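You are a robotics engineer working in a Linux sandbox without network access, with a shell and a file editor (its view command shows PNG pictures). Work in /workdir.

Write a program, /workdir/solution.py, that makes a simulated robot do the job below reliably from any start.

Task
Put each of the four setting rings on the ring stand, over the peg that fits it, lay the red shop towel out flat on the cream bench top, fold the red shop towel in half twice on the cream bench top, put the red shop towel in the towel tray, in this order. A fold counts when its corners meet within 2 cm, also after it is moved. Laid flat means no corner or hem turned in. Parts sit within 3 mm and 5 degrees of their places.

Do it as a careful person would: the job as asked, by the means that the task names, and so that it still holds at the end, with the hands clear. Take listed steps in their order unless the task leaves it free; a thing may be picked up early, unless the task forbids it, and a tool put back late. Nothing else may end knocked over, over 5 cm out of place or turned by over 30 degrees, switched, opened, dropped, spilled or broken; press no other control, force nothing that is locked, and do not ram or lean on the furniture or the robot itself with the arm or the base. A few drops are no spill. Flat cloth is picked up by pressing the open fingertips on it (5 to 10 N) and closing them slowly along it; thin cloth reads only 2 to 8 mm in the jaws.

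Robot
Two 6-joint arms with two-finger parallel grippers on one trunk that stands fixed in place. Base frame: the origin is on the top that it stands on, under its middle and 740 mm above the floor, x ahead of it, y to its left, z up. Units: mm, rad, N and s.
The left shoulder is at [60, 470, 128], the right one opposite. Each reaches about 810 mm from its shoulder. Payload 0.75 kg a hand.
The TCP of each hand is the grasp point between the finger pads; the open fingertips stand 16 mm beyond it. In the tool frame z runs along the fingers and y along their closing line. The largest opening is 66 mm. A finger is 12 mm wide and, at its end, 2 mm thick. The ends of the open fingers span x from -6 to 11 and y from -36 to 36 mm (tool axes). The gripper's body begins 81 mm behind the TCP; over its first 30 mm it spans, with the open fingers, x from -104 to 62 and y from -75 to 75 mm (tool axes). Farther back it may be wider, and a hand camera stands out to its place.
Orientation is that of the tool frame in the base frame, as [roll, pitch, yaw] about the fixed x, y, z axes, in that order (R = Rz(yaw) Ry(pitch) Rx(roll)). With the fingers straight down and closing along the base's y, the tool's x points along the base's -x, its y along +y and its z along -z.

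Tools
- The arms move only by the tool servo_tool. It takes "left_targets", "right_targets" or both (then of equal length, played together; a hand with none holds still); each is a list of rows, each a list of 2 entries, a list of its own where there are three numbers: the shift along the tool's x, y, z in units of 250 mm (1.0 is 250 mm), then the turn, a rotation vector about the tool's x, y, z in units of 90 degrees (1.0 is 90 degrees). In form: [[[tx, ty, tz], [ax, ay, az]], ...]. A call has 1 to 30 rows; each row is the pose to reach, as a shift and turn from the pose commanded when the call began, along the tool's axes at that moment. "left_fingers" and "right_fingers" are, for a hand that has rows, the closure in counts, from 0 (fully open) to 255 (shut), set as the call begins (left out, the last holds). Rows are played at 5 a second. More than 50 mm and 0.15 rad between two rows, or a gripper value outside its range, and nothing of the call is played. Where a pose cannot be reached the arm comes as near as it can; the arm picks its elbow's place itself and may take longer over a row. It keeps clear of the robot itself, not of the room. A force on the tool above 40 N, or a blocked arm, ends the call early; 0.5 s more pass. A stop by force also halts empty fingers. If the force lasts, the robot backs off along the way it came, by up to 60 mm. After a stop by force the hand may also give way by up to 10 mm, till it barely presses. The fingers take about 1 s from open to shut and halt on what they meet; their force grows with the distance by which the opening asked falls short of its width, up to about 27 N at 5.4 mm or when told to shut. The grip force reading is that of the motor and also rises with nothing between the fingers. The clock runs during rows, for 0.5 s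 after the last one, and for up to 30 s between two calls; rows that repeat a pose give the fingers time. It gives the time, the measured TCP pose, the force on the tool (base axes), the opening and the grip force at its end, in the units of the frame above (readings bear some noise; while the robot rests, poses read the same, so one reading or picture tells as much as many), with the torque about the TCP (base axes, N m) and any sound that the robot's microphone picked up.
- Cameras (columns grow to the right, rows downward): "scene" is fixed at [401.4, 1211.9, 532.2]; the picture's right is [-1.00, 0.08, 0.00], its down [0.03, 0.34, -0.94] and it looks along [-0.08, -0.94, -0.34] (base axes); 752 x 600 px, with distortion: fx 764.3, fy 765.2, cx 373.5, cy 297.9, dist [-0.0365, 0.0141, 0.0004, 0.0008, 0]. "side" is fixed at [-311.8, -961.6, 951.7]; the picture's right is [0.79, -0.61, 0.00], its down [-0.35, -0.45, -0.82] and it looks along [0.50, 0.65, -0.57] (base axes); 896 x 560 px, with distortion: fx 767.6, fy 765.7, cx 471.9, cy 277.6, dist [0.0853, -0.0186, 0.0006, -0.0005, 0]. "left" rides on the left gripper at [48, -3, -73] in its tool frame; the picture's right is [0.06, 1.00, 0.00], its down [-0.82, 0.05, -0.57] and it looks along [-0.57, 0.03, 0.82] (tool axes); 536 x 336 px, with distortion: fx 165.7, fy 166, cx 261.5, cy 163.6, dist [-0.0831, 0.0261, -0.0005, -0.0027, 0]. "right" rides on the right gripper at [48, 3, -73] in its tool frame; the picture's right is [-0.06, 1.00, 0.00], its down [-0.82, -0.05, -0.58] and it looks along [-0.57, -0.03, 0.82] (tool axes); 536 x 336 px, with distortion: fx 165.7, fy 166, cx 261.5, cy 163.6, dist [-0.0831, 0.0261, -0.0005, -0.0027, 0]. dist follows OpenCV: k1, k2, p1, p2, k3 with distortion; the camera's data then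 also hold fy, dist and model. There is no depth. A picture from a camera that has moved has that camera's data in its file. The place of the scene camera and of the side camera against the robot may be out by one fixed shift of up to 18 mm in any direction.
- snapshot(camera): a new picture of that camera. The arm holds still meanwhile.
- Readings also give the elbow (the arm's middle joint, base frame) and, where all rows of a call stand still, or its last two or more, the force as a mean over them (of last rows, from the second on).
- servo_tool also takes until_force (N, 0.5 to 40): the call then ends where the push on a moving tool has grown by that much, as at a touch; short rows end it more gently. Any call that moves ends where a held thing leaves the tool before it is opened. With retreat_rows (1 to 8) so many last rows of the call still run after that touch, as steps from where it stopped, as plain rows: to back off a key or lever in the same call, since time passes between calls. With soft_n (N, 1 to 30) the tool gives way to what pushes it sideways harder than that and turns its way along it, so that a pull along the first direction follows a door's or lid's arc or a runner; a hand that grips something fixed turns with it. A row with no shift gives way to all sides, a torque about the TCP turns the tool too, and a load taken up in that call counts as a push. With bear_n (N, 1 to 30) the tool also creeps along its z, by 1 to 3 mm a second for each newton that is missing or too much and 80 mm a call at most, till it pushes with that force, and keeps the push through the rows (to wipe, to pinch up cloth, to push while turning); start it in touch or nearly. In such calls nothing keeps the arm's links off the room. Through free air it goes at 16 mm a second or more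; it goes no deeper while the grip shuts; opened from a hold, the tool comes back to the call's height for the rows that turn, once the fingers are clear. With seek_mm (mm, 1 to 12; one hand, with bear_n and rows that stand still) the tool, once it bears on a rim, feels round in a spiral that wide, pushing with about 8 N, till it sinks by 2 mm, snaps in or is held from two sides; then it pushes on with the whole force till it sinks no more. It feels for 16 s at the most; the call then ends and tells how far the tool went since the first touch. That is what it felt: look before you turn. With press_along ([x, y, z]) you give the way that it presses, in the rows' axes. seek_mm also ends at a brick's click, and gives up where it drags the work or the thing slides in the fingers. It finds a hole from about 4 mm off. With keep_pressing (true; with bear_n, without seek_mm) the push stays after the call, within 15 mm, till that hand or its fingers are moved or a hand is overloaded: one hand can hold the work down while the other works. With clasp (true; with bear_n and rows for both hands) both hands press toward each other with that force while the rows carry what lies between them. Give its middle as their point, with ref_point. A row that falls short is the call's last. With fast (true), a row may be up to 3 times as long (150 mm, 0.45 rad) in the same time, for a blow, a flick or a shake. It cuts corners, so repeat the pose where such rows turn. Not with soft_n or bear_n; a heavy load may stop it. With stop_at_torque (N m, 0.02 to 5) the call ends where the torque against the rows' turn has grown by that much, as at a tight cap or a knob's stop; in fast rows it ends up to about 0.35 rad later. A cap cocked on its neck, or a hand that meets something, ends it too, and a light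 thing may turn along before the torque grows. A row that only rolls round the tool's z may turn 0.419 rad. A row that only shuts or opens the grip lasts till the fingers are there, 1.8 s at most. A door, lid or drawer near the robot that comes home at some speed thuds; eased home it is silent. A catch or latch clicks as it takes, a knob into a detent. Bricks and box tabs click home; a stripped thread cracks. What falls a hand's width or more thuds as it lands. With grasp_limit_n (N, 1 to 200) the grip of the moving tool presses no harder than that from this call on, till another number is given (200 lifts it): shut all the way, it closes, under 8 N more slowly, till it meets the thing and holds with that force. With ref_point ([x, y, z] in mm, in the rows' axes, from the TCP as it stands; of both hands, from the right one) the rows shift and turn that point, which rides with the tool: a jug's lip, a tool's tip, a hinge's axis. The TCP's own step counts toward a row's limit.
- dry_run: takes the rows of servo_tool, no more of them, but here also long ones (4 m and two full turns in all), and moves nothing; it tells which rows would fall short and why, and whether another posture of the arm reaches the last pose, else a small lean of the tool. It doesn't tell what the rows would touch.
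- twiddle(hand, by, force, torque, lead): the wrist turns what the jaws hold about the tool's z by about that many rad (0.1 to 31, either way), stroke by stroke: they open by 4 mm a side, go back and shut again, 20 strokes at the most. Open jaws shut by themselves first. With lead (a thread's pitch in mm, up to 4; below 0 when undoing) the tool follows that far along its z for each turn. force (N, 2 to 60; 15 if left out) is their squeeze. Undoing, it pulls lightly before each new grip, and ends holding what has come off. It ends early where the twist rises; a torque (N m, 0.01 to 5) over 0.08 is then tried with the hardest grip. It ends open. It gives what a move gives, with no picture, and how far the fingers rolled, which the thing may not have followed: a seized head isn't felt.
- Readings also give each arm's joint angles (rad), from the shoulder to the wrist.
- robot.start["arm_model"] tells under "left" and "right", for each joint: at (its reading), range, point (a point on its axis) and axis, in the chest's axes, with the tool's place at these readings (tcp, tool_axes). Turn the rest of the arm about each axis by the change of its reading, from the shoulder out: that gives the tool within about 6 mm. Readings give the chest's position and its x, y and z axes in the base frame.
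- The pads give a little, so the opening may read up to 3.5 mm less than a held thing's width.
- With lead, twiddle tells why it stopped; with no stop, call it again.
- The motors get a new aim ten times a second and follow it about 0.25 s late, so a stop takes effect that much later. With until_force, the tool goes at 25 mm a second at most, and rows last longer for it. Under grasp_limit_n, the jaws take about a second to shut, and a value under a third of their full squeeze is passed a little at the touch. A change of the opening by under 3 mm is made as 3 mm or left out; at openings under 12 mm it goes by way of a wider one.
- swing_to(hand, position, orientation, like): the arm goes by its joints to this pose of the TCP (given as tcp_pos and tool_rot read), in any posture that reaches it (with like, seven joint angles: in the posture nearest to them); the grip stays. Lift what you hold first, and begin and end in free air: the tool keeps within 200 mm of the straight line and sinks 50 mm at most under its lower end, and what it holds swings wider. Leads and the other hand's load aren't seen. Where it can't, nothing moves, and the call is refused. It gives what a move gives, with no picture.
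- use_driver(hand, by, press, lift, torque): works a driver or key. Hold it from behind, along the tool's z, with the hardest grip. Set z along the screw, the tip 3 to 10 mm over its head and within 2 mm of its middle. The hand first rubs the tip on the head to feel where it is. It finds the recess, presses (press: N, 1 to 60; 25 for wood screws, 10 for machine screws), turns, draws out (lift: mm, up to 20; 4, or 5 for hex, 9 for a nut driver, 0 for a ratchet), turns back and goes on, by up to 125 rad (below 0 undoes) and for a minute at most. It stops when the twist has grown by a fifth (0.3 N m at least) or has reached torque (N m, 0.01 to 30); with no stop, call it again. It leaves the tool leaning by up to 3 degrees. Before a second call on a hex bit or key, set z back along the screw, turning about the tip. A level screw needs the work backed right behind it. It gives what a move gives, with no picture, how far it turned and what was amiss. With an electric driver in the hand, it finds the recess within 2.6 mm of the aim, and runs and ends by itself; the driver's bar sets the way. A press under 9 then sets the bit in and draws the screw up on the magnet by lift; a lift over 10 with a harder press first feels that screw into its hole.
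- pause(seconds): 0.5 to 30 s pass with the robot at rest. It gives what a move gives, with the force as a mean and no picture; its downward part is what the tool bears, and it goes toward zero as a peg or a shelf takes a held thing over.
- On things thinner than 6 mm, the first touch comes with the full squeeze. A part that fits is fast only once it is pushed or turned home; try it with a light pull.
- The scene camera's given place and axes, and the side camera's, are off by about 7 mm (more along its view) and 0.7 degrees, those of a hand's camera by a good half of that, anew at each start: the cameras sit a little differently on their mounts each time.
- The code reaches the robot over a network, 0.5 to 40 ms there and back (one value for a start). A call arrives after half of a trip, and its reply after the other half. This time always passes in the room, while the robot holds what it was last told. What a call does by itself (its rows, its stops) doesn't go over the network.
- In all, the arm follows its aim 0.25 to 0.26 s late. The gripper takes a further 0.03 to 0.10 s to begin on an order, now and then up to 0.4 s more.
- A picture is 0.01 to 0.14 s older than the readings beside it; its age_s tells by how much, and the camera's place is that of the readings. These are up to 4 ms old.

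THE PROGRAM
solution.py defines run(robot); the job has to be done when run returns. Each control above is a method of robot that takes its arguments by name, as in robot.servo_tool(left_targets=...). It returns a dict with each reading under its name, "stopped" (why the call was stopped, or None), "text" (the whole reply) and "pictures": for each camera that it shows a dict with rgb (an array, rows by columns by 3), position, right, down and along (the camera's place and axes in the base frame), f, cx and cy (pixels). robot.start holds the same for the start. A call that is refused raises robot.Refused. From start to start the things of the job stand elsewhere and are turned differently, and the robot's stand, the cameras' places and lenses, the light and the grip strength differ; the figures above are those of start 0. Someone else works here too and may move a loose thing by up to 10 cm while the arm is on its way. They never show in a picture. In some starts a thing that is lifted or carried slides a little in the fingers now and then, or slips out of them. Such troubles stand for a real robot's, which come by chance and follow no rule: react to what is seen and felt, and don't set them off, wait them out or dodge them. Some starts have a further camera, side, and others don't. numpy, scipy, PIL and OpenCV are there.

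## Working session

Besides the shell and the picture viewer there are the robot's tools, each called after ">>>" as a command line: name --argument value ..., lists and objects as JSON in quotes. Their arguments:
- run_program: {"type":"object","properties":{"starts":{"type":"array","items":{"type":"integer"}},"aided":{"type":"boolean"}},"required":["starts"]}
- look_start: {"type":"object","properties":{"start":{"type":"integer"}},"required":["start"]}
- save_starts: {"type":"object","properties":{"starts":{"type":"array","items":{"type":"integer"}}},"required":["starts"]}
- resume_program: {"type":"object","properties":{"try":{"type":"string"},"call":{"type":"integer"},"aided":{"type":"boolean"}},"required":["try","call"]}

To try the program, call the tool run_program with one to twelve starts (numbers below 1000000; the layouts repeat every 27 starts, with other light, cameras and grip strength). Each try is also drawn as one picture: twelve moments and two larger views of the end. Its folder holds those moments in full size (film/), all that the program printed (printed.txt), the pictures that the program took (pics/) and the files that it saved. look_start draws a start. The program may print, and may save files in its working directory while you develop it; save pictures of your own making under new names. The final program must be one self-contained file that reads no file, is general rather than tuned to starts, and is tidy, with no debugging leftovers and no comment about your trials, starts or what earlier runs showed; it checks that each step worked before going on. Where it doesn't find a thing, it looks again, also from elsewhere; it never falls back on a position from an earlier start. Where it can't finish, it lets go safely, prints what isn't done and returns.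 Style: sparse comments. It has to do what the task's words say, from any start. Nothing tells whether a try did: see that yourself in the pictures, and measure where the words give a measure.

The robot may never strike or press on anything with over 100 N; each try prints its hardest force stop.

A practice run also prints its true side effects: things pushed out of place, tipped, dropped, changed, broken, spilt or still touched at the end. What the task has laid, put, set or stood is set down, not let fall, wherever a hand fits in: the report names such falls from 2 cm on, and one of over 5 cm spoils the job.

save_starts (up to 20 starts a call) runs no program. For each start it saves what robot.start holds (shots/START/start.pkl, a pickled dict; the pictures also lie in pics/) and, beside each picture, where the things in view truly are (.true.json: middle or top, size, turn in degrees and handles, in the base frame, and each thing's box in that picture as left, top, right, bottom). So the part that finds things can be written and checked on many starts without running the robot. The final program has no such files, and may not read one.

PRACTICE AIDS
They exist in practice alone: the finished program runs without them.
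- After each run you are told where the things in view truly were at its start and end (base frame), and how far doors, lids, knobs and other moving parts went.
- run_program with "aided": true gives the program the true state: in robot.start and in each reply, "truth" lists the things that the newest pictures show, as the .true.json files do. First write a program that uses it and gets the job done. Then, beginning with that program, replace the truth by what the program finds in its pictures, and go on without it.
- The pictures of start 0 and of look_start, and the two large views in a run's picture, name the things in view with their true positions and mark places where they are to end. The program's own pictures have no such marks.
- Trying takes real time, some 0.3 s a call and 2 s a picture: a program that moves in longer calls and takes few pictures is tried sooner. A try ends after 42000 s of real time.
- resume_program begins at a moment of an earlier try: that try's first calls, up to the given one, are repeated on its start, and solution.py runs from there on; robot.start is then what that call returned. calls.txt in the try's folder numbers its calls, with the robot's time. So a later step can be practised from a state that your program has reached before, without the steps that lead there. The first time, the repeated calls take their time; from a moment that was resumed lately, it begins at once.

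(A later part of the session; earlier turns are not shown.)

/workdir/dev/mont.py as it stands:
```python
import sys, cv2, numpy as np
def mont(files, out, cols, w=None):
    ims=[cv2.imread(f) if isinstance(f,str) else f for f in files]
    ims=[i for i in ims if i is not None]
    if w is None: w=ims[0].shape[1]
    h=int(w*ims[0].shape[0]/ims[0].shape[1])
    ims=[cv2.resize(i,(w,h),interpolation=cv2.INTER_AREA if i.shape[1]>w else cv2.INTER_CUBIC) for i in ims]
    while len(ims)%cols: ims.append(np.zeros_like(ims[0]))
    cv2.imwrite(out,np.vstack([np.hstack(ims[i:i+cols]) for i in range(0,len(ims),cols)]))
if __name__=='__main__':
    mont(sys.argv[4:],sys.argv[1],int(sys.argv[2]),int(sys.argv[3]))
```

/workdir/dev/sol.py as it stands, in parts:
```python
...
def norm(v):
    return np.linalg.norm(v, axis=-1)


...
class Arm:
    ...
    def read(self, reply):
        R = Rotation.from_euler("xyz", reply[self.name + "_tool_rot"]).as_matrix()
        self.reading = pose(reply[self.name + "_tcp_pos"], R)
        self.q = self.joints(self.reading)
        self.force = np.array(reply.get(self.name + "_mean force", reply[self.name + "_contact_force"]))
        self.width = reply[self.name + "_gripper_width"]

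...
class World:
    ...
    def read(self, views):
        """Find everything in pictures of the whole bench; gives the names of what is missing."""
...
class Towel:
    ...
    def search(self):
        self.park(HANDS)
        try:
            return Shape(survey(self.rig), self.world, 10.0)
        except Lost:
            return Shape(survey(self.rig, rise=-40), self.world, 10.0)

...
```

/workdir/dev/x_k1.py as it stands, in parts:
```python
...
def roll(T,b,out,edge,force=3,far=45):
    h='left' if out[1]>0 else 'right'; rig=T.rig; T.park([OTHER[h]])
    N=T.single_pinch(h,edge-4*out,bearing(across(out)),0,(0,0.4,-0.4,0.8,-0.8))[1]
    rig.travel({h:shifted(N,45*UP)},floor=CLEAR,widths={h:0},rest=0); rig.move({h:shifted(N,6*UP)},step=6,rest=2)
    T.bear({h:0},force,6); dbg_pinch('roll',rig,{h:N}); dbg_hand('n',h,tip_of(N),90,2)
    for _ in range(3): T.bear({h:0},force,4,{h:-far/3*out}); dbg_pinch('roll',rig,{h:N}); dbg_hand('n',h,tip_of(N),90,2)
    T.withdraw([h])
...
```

View /tmp/m.png

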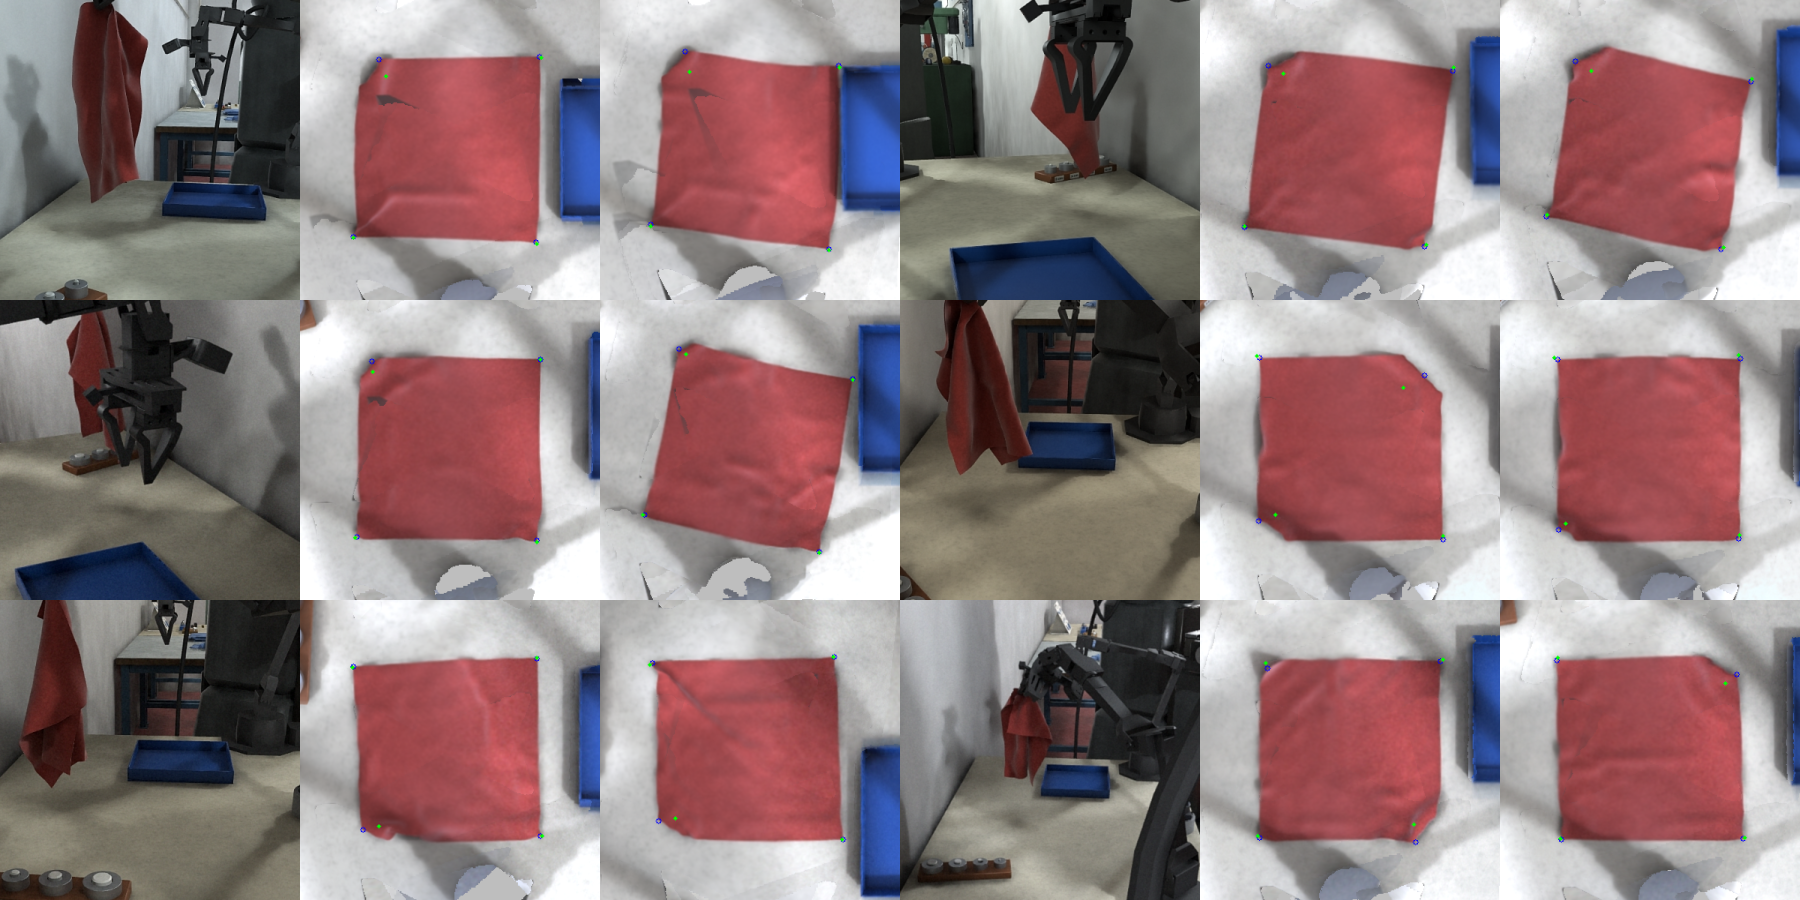

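```bash
cd /workdir && for s in 125 128 126; do ls runs/128_start$s/0*.png | head -12 | tr '\n' ' ' | sed 's/runs.128_start...\///g'; echo; done; python3 dev/mont.py /tmp/m.png 6 320 $(for s in 125 128; do ls runs/128_start$s/0*.png | head -12; done); grep -E "hover|shut|hang|flung  *\[" runs/128_start125/log.txt | head -14 | cut -c1-150
```

```text
0308_shape.png 0317_hang1.png 0320_flung.png 0323_shape.png 0334_hang2.png 0337_flung.png 0344_shape.png 0347_shape.png 0356_hang3.png 0359_flung.png 0371_shape.png 0377_shape.png 
0311_shape.png 0319_hang1.png 0322_flung.png 0325_shape.png 0336_hang2.png 0339_flung.png 0346_shape.png 0355_hang3.png 0358_flung.png 0370_shape.png 0376_shape.png 0394_shape.png 
0318_shape.png 0327_hang1.png 0330_flung.png 0333_shape.png 0343_shape.png 0354_hang2.png 0357_flung.png 0364_shape.png 0373_hang3.png 0376_flung.png 0388_shape.png 0397_hang3.png 
[311 450s]   hover left at [287. 552.] err [-0.9 -0.   7.9] closing -0.6 lean 0.00 F 2.00 w 44.10
[313 458s]   shut left at [287. 552.] err [-1.2 -0.8  1.9] closing -1.4 lean 0.00 F 9.63 w 4.20
[317 468s]   hang1 [[463, 69, 337], [484, 106, 92], [425, 78, 126], [424, 64, 358]]
[320 471s]   flung [[421, 110, 94], [218, 72, 5], [259, 62, 5], [276, 59, 148]]
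[325 483s]   hover right at [297.  80.] err [-0.4 -0.9  3.8] closing 0.1 lean 0.12 F 2.02 w 44.10
[327 491s]   shut right at [297.  80.] err [0.1 0.  3.3] closing -0.1 lean 0.12 F 9.50 w 2.50
[334 503s]   hang2 [[377, 273, 154], [339, 12, 10], [365, -110, 255], [355, 144, 205]]
[337 506s]   flung [[264, 285, 1], [97, 19, 1], [296, -105, 83], [297, 151, 26]]
[350 526s]   hover left at [371. 256.] err [-1.1  0.8  3.8] closing -1.3 lean 0.00 F 1.73 w 38.00
[350 526s]   hover right at [225.  27.] err [ 0.3 -1.5  1.7] closing -1.0 lean 0.00 F 2.36 w 38.00
[352 533s]   shut left at [371. 256.] err [-0.9 -0.2  1.6] closing -0.6 lean 0.00 F 9.75 w 2.50
[352 533s]   shut right at [225.  27.] err [ 3.2 -0.4  1.3] closing -2.9 lean 0.00 F 9.48 w 2.90
[356 540s]   hang3 [[262, 206, 326], [264, -92, 298], [257, -120, 37], [249, 173, 34]]
[359 544s]   flung [[336, 208, 127], [330, -91, 105], [503, -125, 1], [476, 134, 4]]
```

View /tmp/m.png

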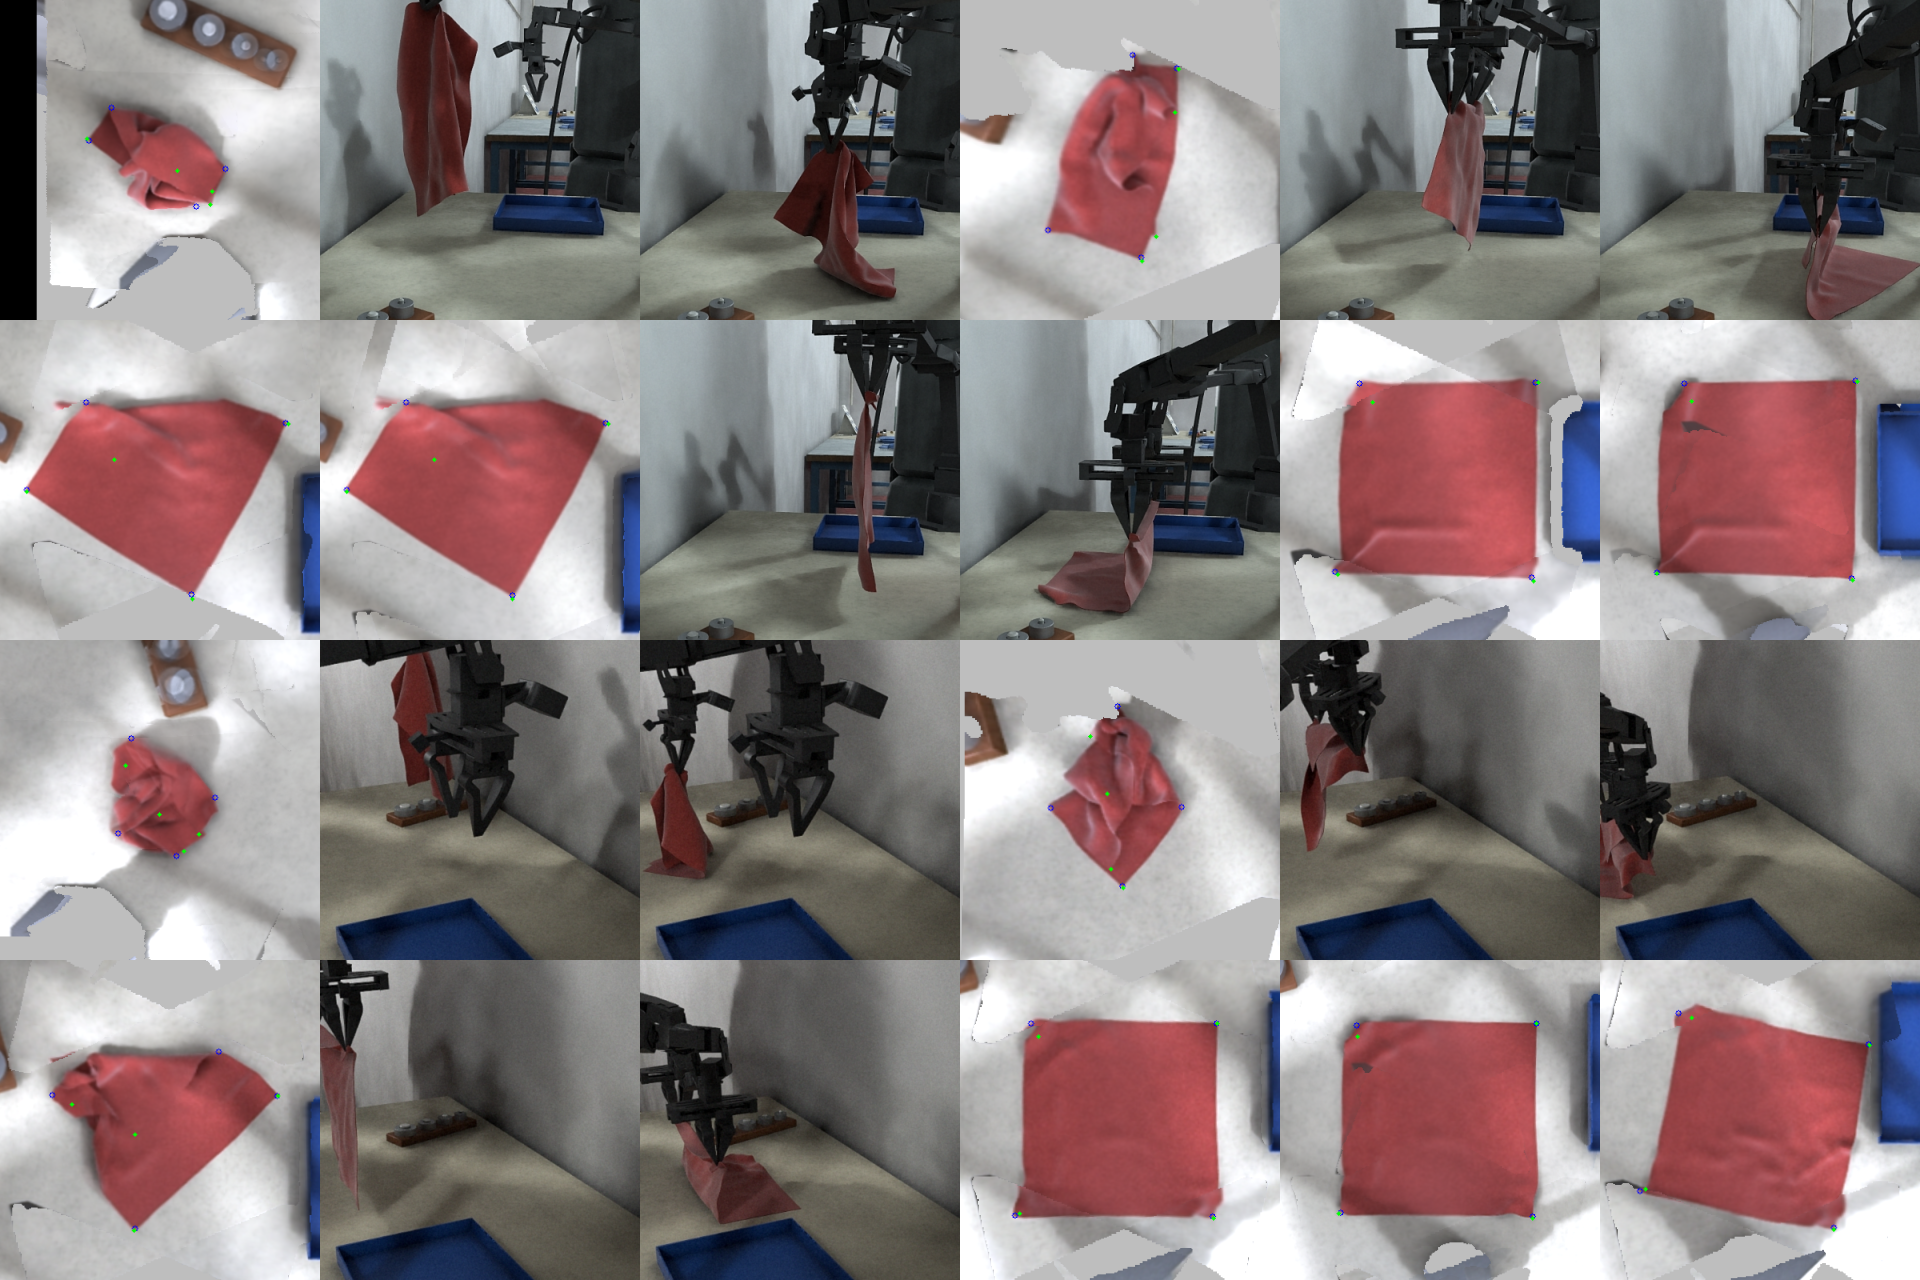

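```bash
cd /workdir && cat > dev/face.py <<'EOF'
"""after each lay with area>0.9: face up, trailing corners, deviation of each corner from the parallelogram of the others"""
import sys,re,glob,numpy as np
for d in sorted(sum([glob.glob('runs/%s_*'%a) for a in sys.argv[1:]],[])):
    o=[]; want=False
    for l in open(d+'/log.txt').read().splitlines():
        if ' hang3 ' in l: H=np.array(eval(l.split('hang3')[1])); tr=sorted(np.argsort(H[:,2])[:2]); want=True
        elif ' hang1 ' in l: want=False
        elif 'shape area' in l and want:
            want=False; a=float(l.split()[4])
            if a<0.8: continue
            P=np.array(eval(re.search(r'true (\[\[.*\]\])',l)[1]),float); u,v=P[2,:2]-P[0,:2],P[3,:2]-P[1,:2]; face='+' if u[0]*v[1]-u[1]*v[0]>0 else '-'
            S=np.array(eval(re.search(r'corners (\[\[.*?\]\])',l)[1]),float)
            L=np.linalg.norm(P[:,:2]-np.roll(P[:,:2],1,0),axis=1); short=np.minimum(310-L,310-np.roll(L,-1))
            o.append('%s t%d%d %.2f[%s]'%(face,*tr,a,' '.join('%d%s%d'%(k,'u' if P[k,2]<3.5 else 'o',short[k]) for k in range(4) if short[k]>9)))
    if o: print(d[5:],' | '.join(o))
EOF
ls runs | cut -c1-3 | uniq -c | awk '$1>3{printf $2" "}'; echo; python3 dev/face.py 128 071 070 069 068
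```

```text
004 005 020 021 036 039 051 068 069 070 071 128 
068_start12 + t01 1.02[3u37] | + t23 1.03[3u11] | - t23 0.88[2u18 3o18] | - t01 1.03[2u11] | + t01 0.93[2o13 3o13] | + t23 1.02[1u17] | + t01 1.03[1u21]
068_start13 + t12 0.88[0u40 3o39] | + t03 1.00[] | - t23 1.01[3u20] | + t23 0.87[] | + t01 0.96[3o24] | - t01 0.84[2o34 3o34] | - t23 1.00[0o13 1o12 2o12 3u19]
068_start14 + t01 0.95[0o11 1o11 2u28 3u21] | + t23 1.00[3u21] | - t23 0.92[2u23 3o23] | - t23 1.02[3o16]
068_start15 + t12 1.03[]
068_start16 + t12 1.02[3u9] | - t12 0.85[0o28 3o28] | - t03 1.02[3o10] | - t12 1.02[3o10] | + t12 0.91[0o20 3o20] | + t03 0.98[3u10] | - t03 0.82[] | - t12 1.01[3o11] | + t12 0.90[0o18 3o18] | + t12 0.82[0o14 3o14] | - t12 0.94[3u26] | - t03 1.01[]
068_start17 + t12 0.87[0o41 3u32] | + t03 0.92[0o15 1o15 2u12 3u12] | - t03 0.92[1o21 2o30] | - t12 1.01[1o11] | + t12 0.92[] | + t03 1.02[1u16] | - t03 0.80[0o15 1o12 2o12 3o15] | - t03 0.98[0u11 1o11 2u12 3u44]
068_start18 + t12 0.95[0o13] | + t03 1.01[] | + t12 1.03[] | - t03 1.04[] | + t03 1.02[] | + t01 1.02[] | - t23 0.84[1o46] | - t12 1.02[] | + t01 1.00[3u33] | + t23 1.00[3u25] | - t23 0.89[0o14 1u14 2o16 3o16] | - t23 1.01[2o16 3o16] | + t23 0.90[2u24 3u24] | + t23 1.03[2u10 3u10] | - t23 0.90[0o10 1o10 2o9 3o9] | - t01 1.01[] | - t23 0.83[2u13 3o13] | - t01 1.02[] | + t01 1.04[]
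068_start19 - t12 1.02[] | + t12 0.80[1u29 2u29] | - t03 1.00[1o26] | + t03 0.96[1o48 2o11] | + t12 0.99[1u18]
068_start20 + t23 0.96[3u21] | - t23 0.88[0o16 1o16 2u18 3o18] | - t01 1.02[3o10]
068_start21 + t23 1.02[3u11] | - t23 0.88[2u12 3o12] | - t01 1.04[3o10]
068_start22 - t12 0.94[0o15 1u15 2u15 3o23]
068_start23 + t12 0.99[0o11] | + t03 0.85[0u45 1o39] | + t01 0.99[0o10] | - t01 0.91[] | - t23 1.00[] | + t01 1.02[0o14 3u23] | - t01 0.90[2u14 3u14] | - t23 1.02[2o11 3o17] | + t23 0.88[0o14 1o14 2u24 3u24] | + t01 1.03[2u9 3u25]
069_start10 + t03 0.85[0o12 3u12] | + t03 1.01[1o9]
069_start13 + t23 1.00[]
069_start21 + t23 1.00[]
069_start37 - t01 0.82[1u52 2u52] | - t01 0.81[1u51 2u51] | - t01 0.81[1u50 2u50] | - t03 0.98[]
069_start40 + t12 1.02[3u20]
069_start46 + t03 0.97[3u54]
069_start48 + t23 0.96[1u21]
069_start64 - t01 0.89[0u14 1u65 2u47 3u14] | - t01 0.94[1u61 2u20]
069_start67 + t23 0.98[]
069_start73 + t23 0.98[1u14 2u11]
069_start75 + t23 0.91[0u11 1o26] | + t01 1.01[2o9 3u12]
070_start10 - t03 1.02[] | + t23 1.00[] | + t01 0.89[] | - t01 0.84[0o42 3o42]
070_start102 + t23 0.88[] | + t01 0.89[0u19 1u19] | - t03 0.99[] | - t12 0.89[]
070_start13 + t23 1.01[] | + t01 1.01[1u29] | + t01 1.02[1u35] | + t01 0.96[] | - t12 0.81[0u75] | - t01 0.98[1o13]
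070_start21 + t23 1.01[] | - t03 0.90[0u29 3o29] | - t12 0.85[0u35 3o35]
070_start37 - t12 0.93[] | - t03 0.97[] | - t12 0.89[]
070_start40 + t23 1.01[1u14] | + t01 0.89[0u13 1u13] | - t12 1.01[0o13 1o11 2o11 3o15]
070_start48 + t23 0.87[2o24 3o24] | + t01 0.95[2u19 3u17] | + t23 0.89[0u42 1o27 2u14 3u14] | - t01 0.93[3o39] | - t23 0.88[2o19 3o19]
070_start64 - t03 0.93[0u28 3o10] | - t12 0.89[0u20] | + t23 1.00[3u24] | + t01 1.00[2o9] | + t23 1.00[]
070_start67 + t23 1.00[] | + t23 1.00[3u24] | + t23 1.03[] | + t12 0.99[3u11] | + t03 1.00[]
070_start75 + t23 1.01[] | - t23 1.01[3o17]
070_start91 + t23 0.99[] | + t01 1.02[3o10] | - t03 0.99[0u9 3u23] | - t12 0.94[0u30 3u33] | - t03 0.88[0u25 1u14 2u14 3u25]
070_start94 + t23 0.89[0u15 1u17] | + t01 0.92[] | + t23 0.93[0u14 1u33 2u10 3u10] | + t01 0.91[2u17 3o22]
071_start108 + t03 0.99[0u19 3u19] | + t03 1.02[3u19] | + t03 0.93[0u30 3u17] | + t03 1.00[3u15] | + t03 0.89[]
071_start109 + t23 1.01[] | - t12 1.01[3u11] | - t03 1.02[]
071_start110 - t03 1.02[] | + t12 0.92[] | + t03 0.89[1o16 2u23] | + t12 1.00[]
071_start111 - t23 1.02[] | - t01 0.96[] | - t23 0.91[] | - t01 0.95[] | - t23 1.00[] | - t03 0.96[2u10 3u12]
071_start112 - t23 1.02[] | - t23 1.01[] | - t23 0.98[2u18 3u18] | - t23 1.02[0u13 3u21] | - t23 0.97[]
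071_start113 + t12 0.98[1u10] | + t12 0.89[1o31 2u41] | + t12 0.97[1u22 2u22] | + t12 1.01[1u13]
071_start114 - t03 0.99[] | - t03 1.01[] | + t23 0.99[]
071_start115 + t23 0.88[2u24 3o22] | + t23 1.00[1u13] | + t01 0.93[] | + t23 0.88[] | + t01 1.03[] | - t01 1.02[1u10] | - t01 1.01[]
071_start116 + t23 0.98[3u53] | + t23 0.99[] | + t12 0.99[]
071_start117 + t12 0.97[3u41] | + t03 1.01[3u18] | + t03 1.01[3o28] | + t23 0.94[3o30] | + t23 0.92[0u15 3o30] | - t01 0.97[1u20]
071_start119 + t23 1.01[3o18] | + t23 1.04[3u11] | + t23 1.02[3u14] | + t23 1.04[3u13] | + t23 1.04[3u12]
071_start120 - t01 0.99[]
128_start122 - t01 0.84[0o10 1u24] | - t01 1.01[]
128_start123 + t12 0.92[] | + t03 0.84[] | + t12 0.91[] | + t03 0.84[] | + t12 0.98[]
128_start124 - t03 1.03[] | - t01 0.95[] | - t23 0.92[] | - t01 0.93[] | - t23 1.00[]
128_start125 + t23 1.00[3u29] | + t23 1.00[] | + t03 0.99[]
128_start126 + t23 0.92[] | + t01 0.86[] | + t23 1.02[3u20] | + t23 1.00[3u24]
128_start127 - t03 1.01[] | + t12 0.98[0o14] | + t23 1.02[]
128_start128 + t23 1.01[3u23] | + t23 1.03[3u10]
128_start129 + t12 1.00[0u22 1u50 2u39 3o22] | + t12 1.02[3u13] | + t03 0.96[2u17 3u12]
128_start130 + t23 1.01[] | - t12 0.92[3u21] | - t03 0.89[] | - t12 0.87[0u10 3u10] | - t03 1.00[]
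128_start131 - t01 0.98[3u31] | - t23 0.89[2u22 3o22] | - t01 0.88[2u20 3o20] | - t23 0.98[3u24]
128_start132 + t01 0.99[2o16 3u25] | + t03 0.91[] | + t12 0.89[] | + t03 1.01[3u21] | + t03 0.98[3u24]
```

```bash
cd /workdir && wc -l src/*.py && cat src/e_shape.py
```

```text
   539 src/a_core.py
   116 src/b_calib.py
   317 src/c_scene.py
   345 src/d_rings.py
   160 src/e_shape.py
   624 src/f_towel.py
    45 src/g_job.py
  2146 total
# ---------------------------------------------------------------- the towel's outline

SIDE = 308.0
WHOLE, HALF = (294, 326), (138, 175)
SHARP = 7.0


class Shape:
    """The towel as seen from above, with the four-cornered figure that fits it best."""

    def __init__(self, views, world, z=2.0):
        grid = Grid(world.low, world.high, 1.5)
        points, total, weights = grid.points(z), 0.0, 1e-12
        for view in views:
            tone = view.sample(view.unhidden(0.5), points, np.nan)
            weight = np.isfinite(tone[..., 0]) * (view.eye[2] / norm(points - view.eye)) ** 10 / view.eye[2] ** 2
            total, weights = total + np.nan_to_num(tone) * weight[..., None], weights + weight
        mask = largest(grow(grow(is_red(total / weights[..., None]), 2), -2))
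        if mask.sum() * grid.cell ** 2 < 4000:
            raise Lost("can't see the towel")
        rim = max(cv2.findContours(mask.astype(np.uint8), cv2.RETR_EXTERNAL, cv2.CHAIN_APPROX_NONE)[0], key=len)
        self.rim = grid.place(rim[:, 0, ::-1])
        self.views, self.grid, self.mask = views, grid, grid.polygon(self.rim)
        self.hidden = self.rim[grid.value(grow(weights < 1e-11, 3), self.rim) > 0.5]
        self.inside = grid.xy[self.mask]
        self.centre, self.area = self.inside.mean(0), len(self.inside) * (grid.cell / SIDE) ** 2
        turn = rectangle_of(grid, self.mask)[0][2]
        self.corners = np.array([self.extreme(way(turn + (k + 0.5) * np.pi / 2)) for k in range(4)])
        self.sides = [Side(self.rim, self.corners[k - 1], self.corners[k]) for k in range(4)]
        dbg_shape(self, total / weights[..., None])  #DBG

    def extreme(self, direction):
        reach = self.rim @ direction
        return self.rim[reach > reach.max() - 1.2].mean(0) + 2 * direction

    def side(self, direction):
        return max(self.sides, key=lambda side: side.out @ direction)

    def straights(self):
        """Fairly straight stretches of the outline that are no longer than a hem."""
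        bends = np.vstack([cv2.approxPolyDP(self.rim.astype(np.float32), 5, True)[:, 0], self.corners])
        sides = [Side(self.rim, a, b) for a, b in itertools.permutations(bends, 2) if 205 < norm(a - b) < SIDE + 20]
        return [side for side in sides if side.bow < 22 and np.ptp(side.s[np.abs(side.t) < 22]) < SIDE + 30]

    def depth(self, xy):
        inner = cv2.distanceTransform(self.mask.astype(np.uint8), cv2.DIST_L2, 5) * self.grid.cell
        return self.grid.value(inner, xy)

    def beside(self, tip, turn, ear, width):
        """A spot just inside the outline, `ear` from a tip going one way round, and the way out there."""
        rim = np.roll(self.rim, -norm(self.rim - tip).argmin(), 0)[::turn]
        first, last = [np.argmax(norm(rim - tip) > ear + d * width / 2) for d in (-1, 1)]
        ends, out = rim[[first, last]], across(unit(rim[last] - rim[first]))
        spots = [(self.depth(ends - inset * d).min(), ends.mean(0) - inset * d, d)
                 for d in (out, -out) for inset in (6, 10, 14)]
        return max(spots, key=lambda spot: spot[0])

    def box(self):
        """Where the lines of the four sides meet."""
        lines = [side.line() for side in self.sides]
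        return np.array([np.linalg.lstsq([a[:2], b[:2]], [a[2], b[2]], rcond=None)[0]
                         for a, b in zip(lines, lines[1:] + lines[:1])])

    def measure(self):
        """The lengths of the sides, the most that a corner lacks and the most that a side strays."""
        box = self.box()
        lacks = max(norm(self.rim - corner).min() for corner in box)
        strays = max(Side(self.rim, box[k - 1], box[k]).bow for k in range(4))
        return norm(box - np.roll(box, 1, 0)), lacks, strays

    def blunt(self, depth=28.0):
        """About how much is missing from the tip of each corner."""
        depths = [(corner - self.inside) @ unit(corner - self.centre) for corner in self.corners]
        return np.array([np.sqrt(np.sum(d < d.min() + depth)) * self.grid.cell - depth for d in depths])

    def skew(self):
        """How far two opposite sides are shifted against each other."""
        first, second = norm(self.corners[:2] - self.corners[2:])
        return (first - second) / np.sqrt(2)

    def is_folded(self, folds):
        """Whether this is the neat outline of the towel folded so many times."""
        lengths, lacks, strays = self.measure()
        low, high = np.transpose([HALF] * 2 * folds + [WHOLE] * (4 - 2 * folds))
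        return np.all((np.sort(lengths) > low) & (np.sort(lengths) < high)) and max(lacks, strays) < (13, 16, 18)[folds]


class Side:
    """A stretch of the outline between two corners, counterclockwise."""

    def __init__(self, rim, start, end):
        self.start, self.length, self.along = start, norm(end - start), unit(end - start)
        self.out = -across(self.along)
        self.s, self.t = (rim - start) @ self.along, (rim - start) @ self.out
        self.bow = max(abs(self.offset(s)) for s in np.linspace(0.04, 0.96, 24) * self.length)

    def offset(self, s):
        near = np.abs(self.s - s) < 2
        return self.t[near].max() if near.any() else -SIDE

    def line(self):
        """Outward normal and offset of the line along the middle of this stretch."""
        s = np.linspace(0.15, 0.85, 20) * self.length
        slope, offset = np.polyfit(s, [self.offset(k) for k in s], 1)
        normal = unit(self.out - slope * self.along)
        return np.r_[normal, normal @ (self.start + offset * self.out)]

    def point(self, s, inset):
        t = np.median([self.offset(s + d) for d in (-14, -7, 0, 7, 14)])
        return self.start + s * self.along + (t - inset) * self.out

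    def middle(self, inset):
        """Halfway between the neighbouring sides."""
        s = self.s[(self.t < -10) & (self.t > -45)]
        ends = [part for part in (s[s < self.length / 4], s[s > self.length * 3 / 4]) if len(part)]
        return self.point(np.mean([np.median(e) for e in ends]) if len(ends) == 2 else self.length / 2, inset)


# middle and half size of the parts of a hand, in its tool frame
HAND_BOXES = np.array([[0, 0, -7, 9, 40, 23], [0, 0, -55, 20, 60, 26], [0, 0, -96, 35, 75, 15],
                       [-62, 0, -115, 63, 25, 35], [32, 0, -90, 32, 20, 25], [0, 0, -185, 42, 42, 75]], float)
HAND_CLOUD = np.vstack([box[:3] + box[3:] * list(itertools.product((-1, 0, 1), repeat=3)) for box in HAND_BOXES])


def hand_gap(A, B):
    """Room between two hands."""
    clouds = np.vstack([carry(invert(A) @ B, HAND_CLOUD), carry(invert(B) @ A, HAND_CLOUD)])
    return solid_gap(np.abs(clouds[:, None] - HAND_BOXES[:, :3]) - HAND_BOXES[:, 3:]).min()


def tip_pose(point, R):
    return pose(np.asarray(point, float) - TIP * R[:, 2], R)


def tip_of(T):
    return carry(T, [0, 0, TIP])


def reaching(arm, point, R):
    """The fingertips at a point, leaning out from the shoulder as far as reach demands."""
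    axis = at(across(way(arm.outward(point))), 0)
    for lean in np.arange(0, 1.5, 0.02):
        T = tip_pose(point, rot(-lean * axis) @ R)
        if arm.stretch(T) < 580:
            break
    return T


# distances, heights and tilts that bring a hanging fold down with its lower end dragging
FIRST_DRAPE = [(0, 150, 0.3), (62, 123, 0.48), (145, 80, 0.6), (234, 42, 0.6), (250, 14, 0.36)]
SECOND_DRAPE = [(-205, 145, 1.0), (-95, 95, 1.0), (-25, 45, 0.9), (0, 14, 0.5)]


def swing(length):
    """Distances and heights, one a row, that swing so long a cloth out behind and bring it down aslant."""
    top = length + 45
    out = [(s, top) for s in (-55, -120, -220, -320)[int(length < 300):]]
    return out + [(-215, top - 0.28 * length), (-190, top - 0.28 * length - min(125, 0.5 * length))]
```

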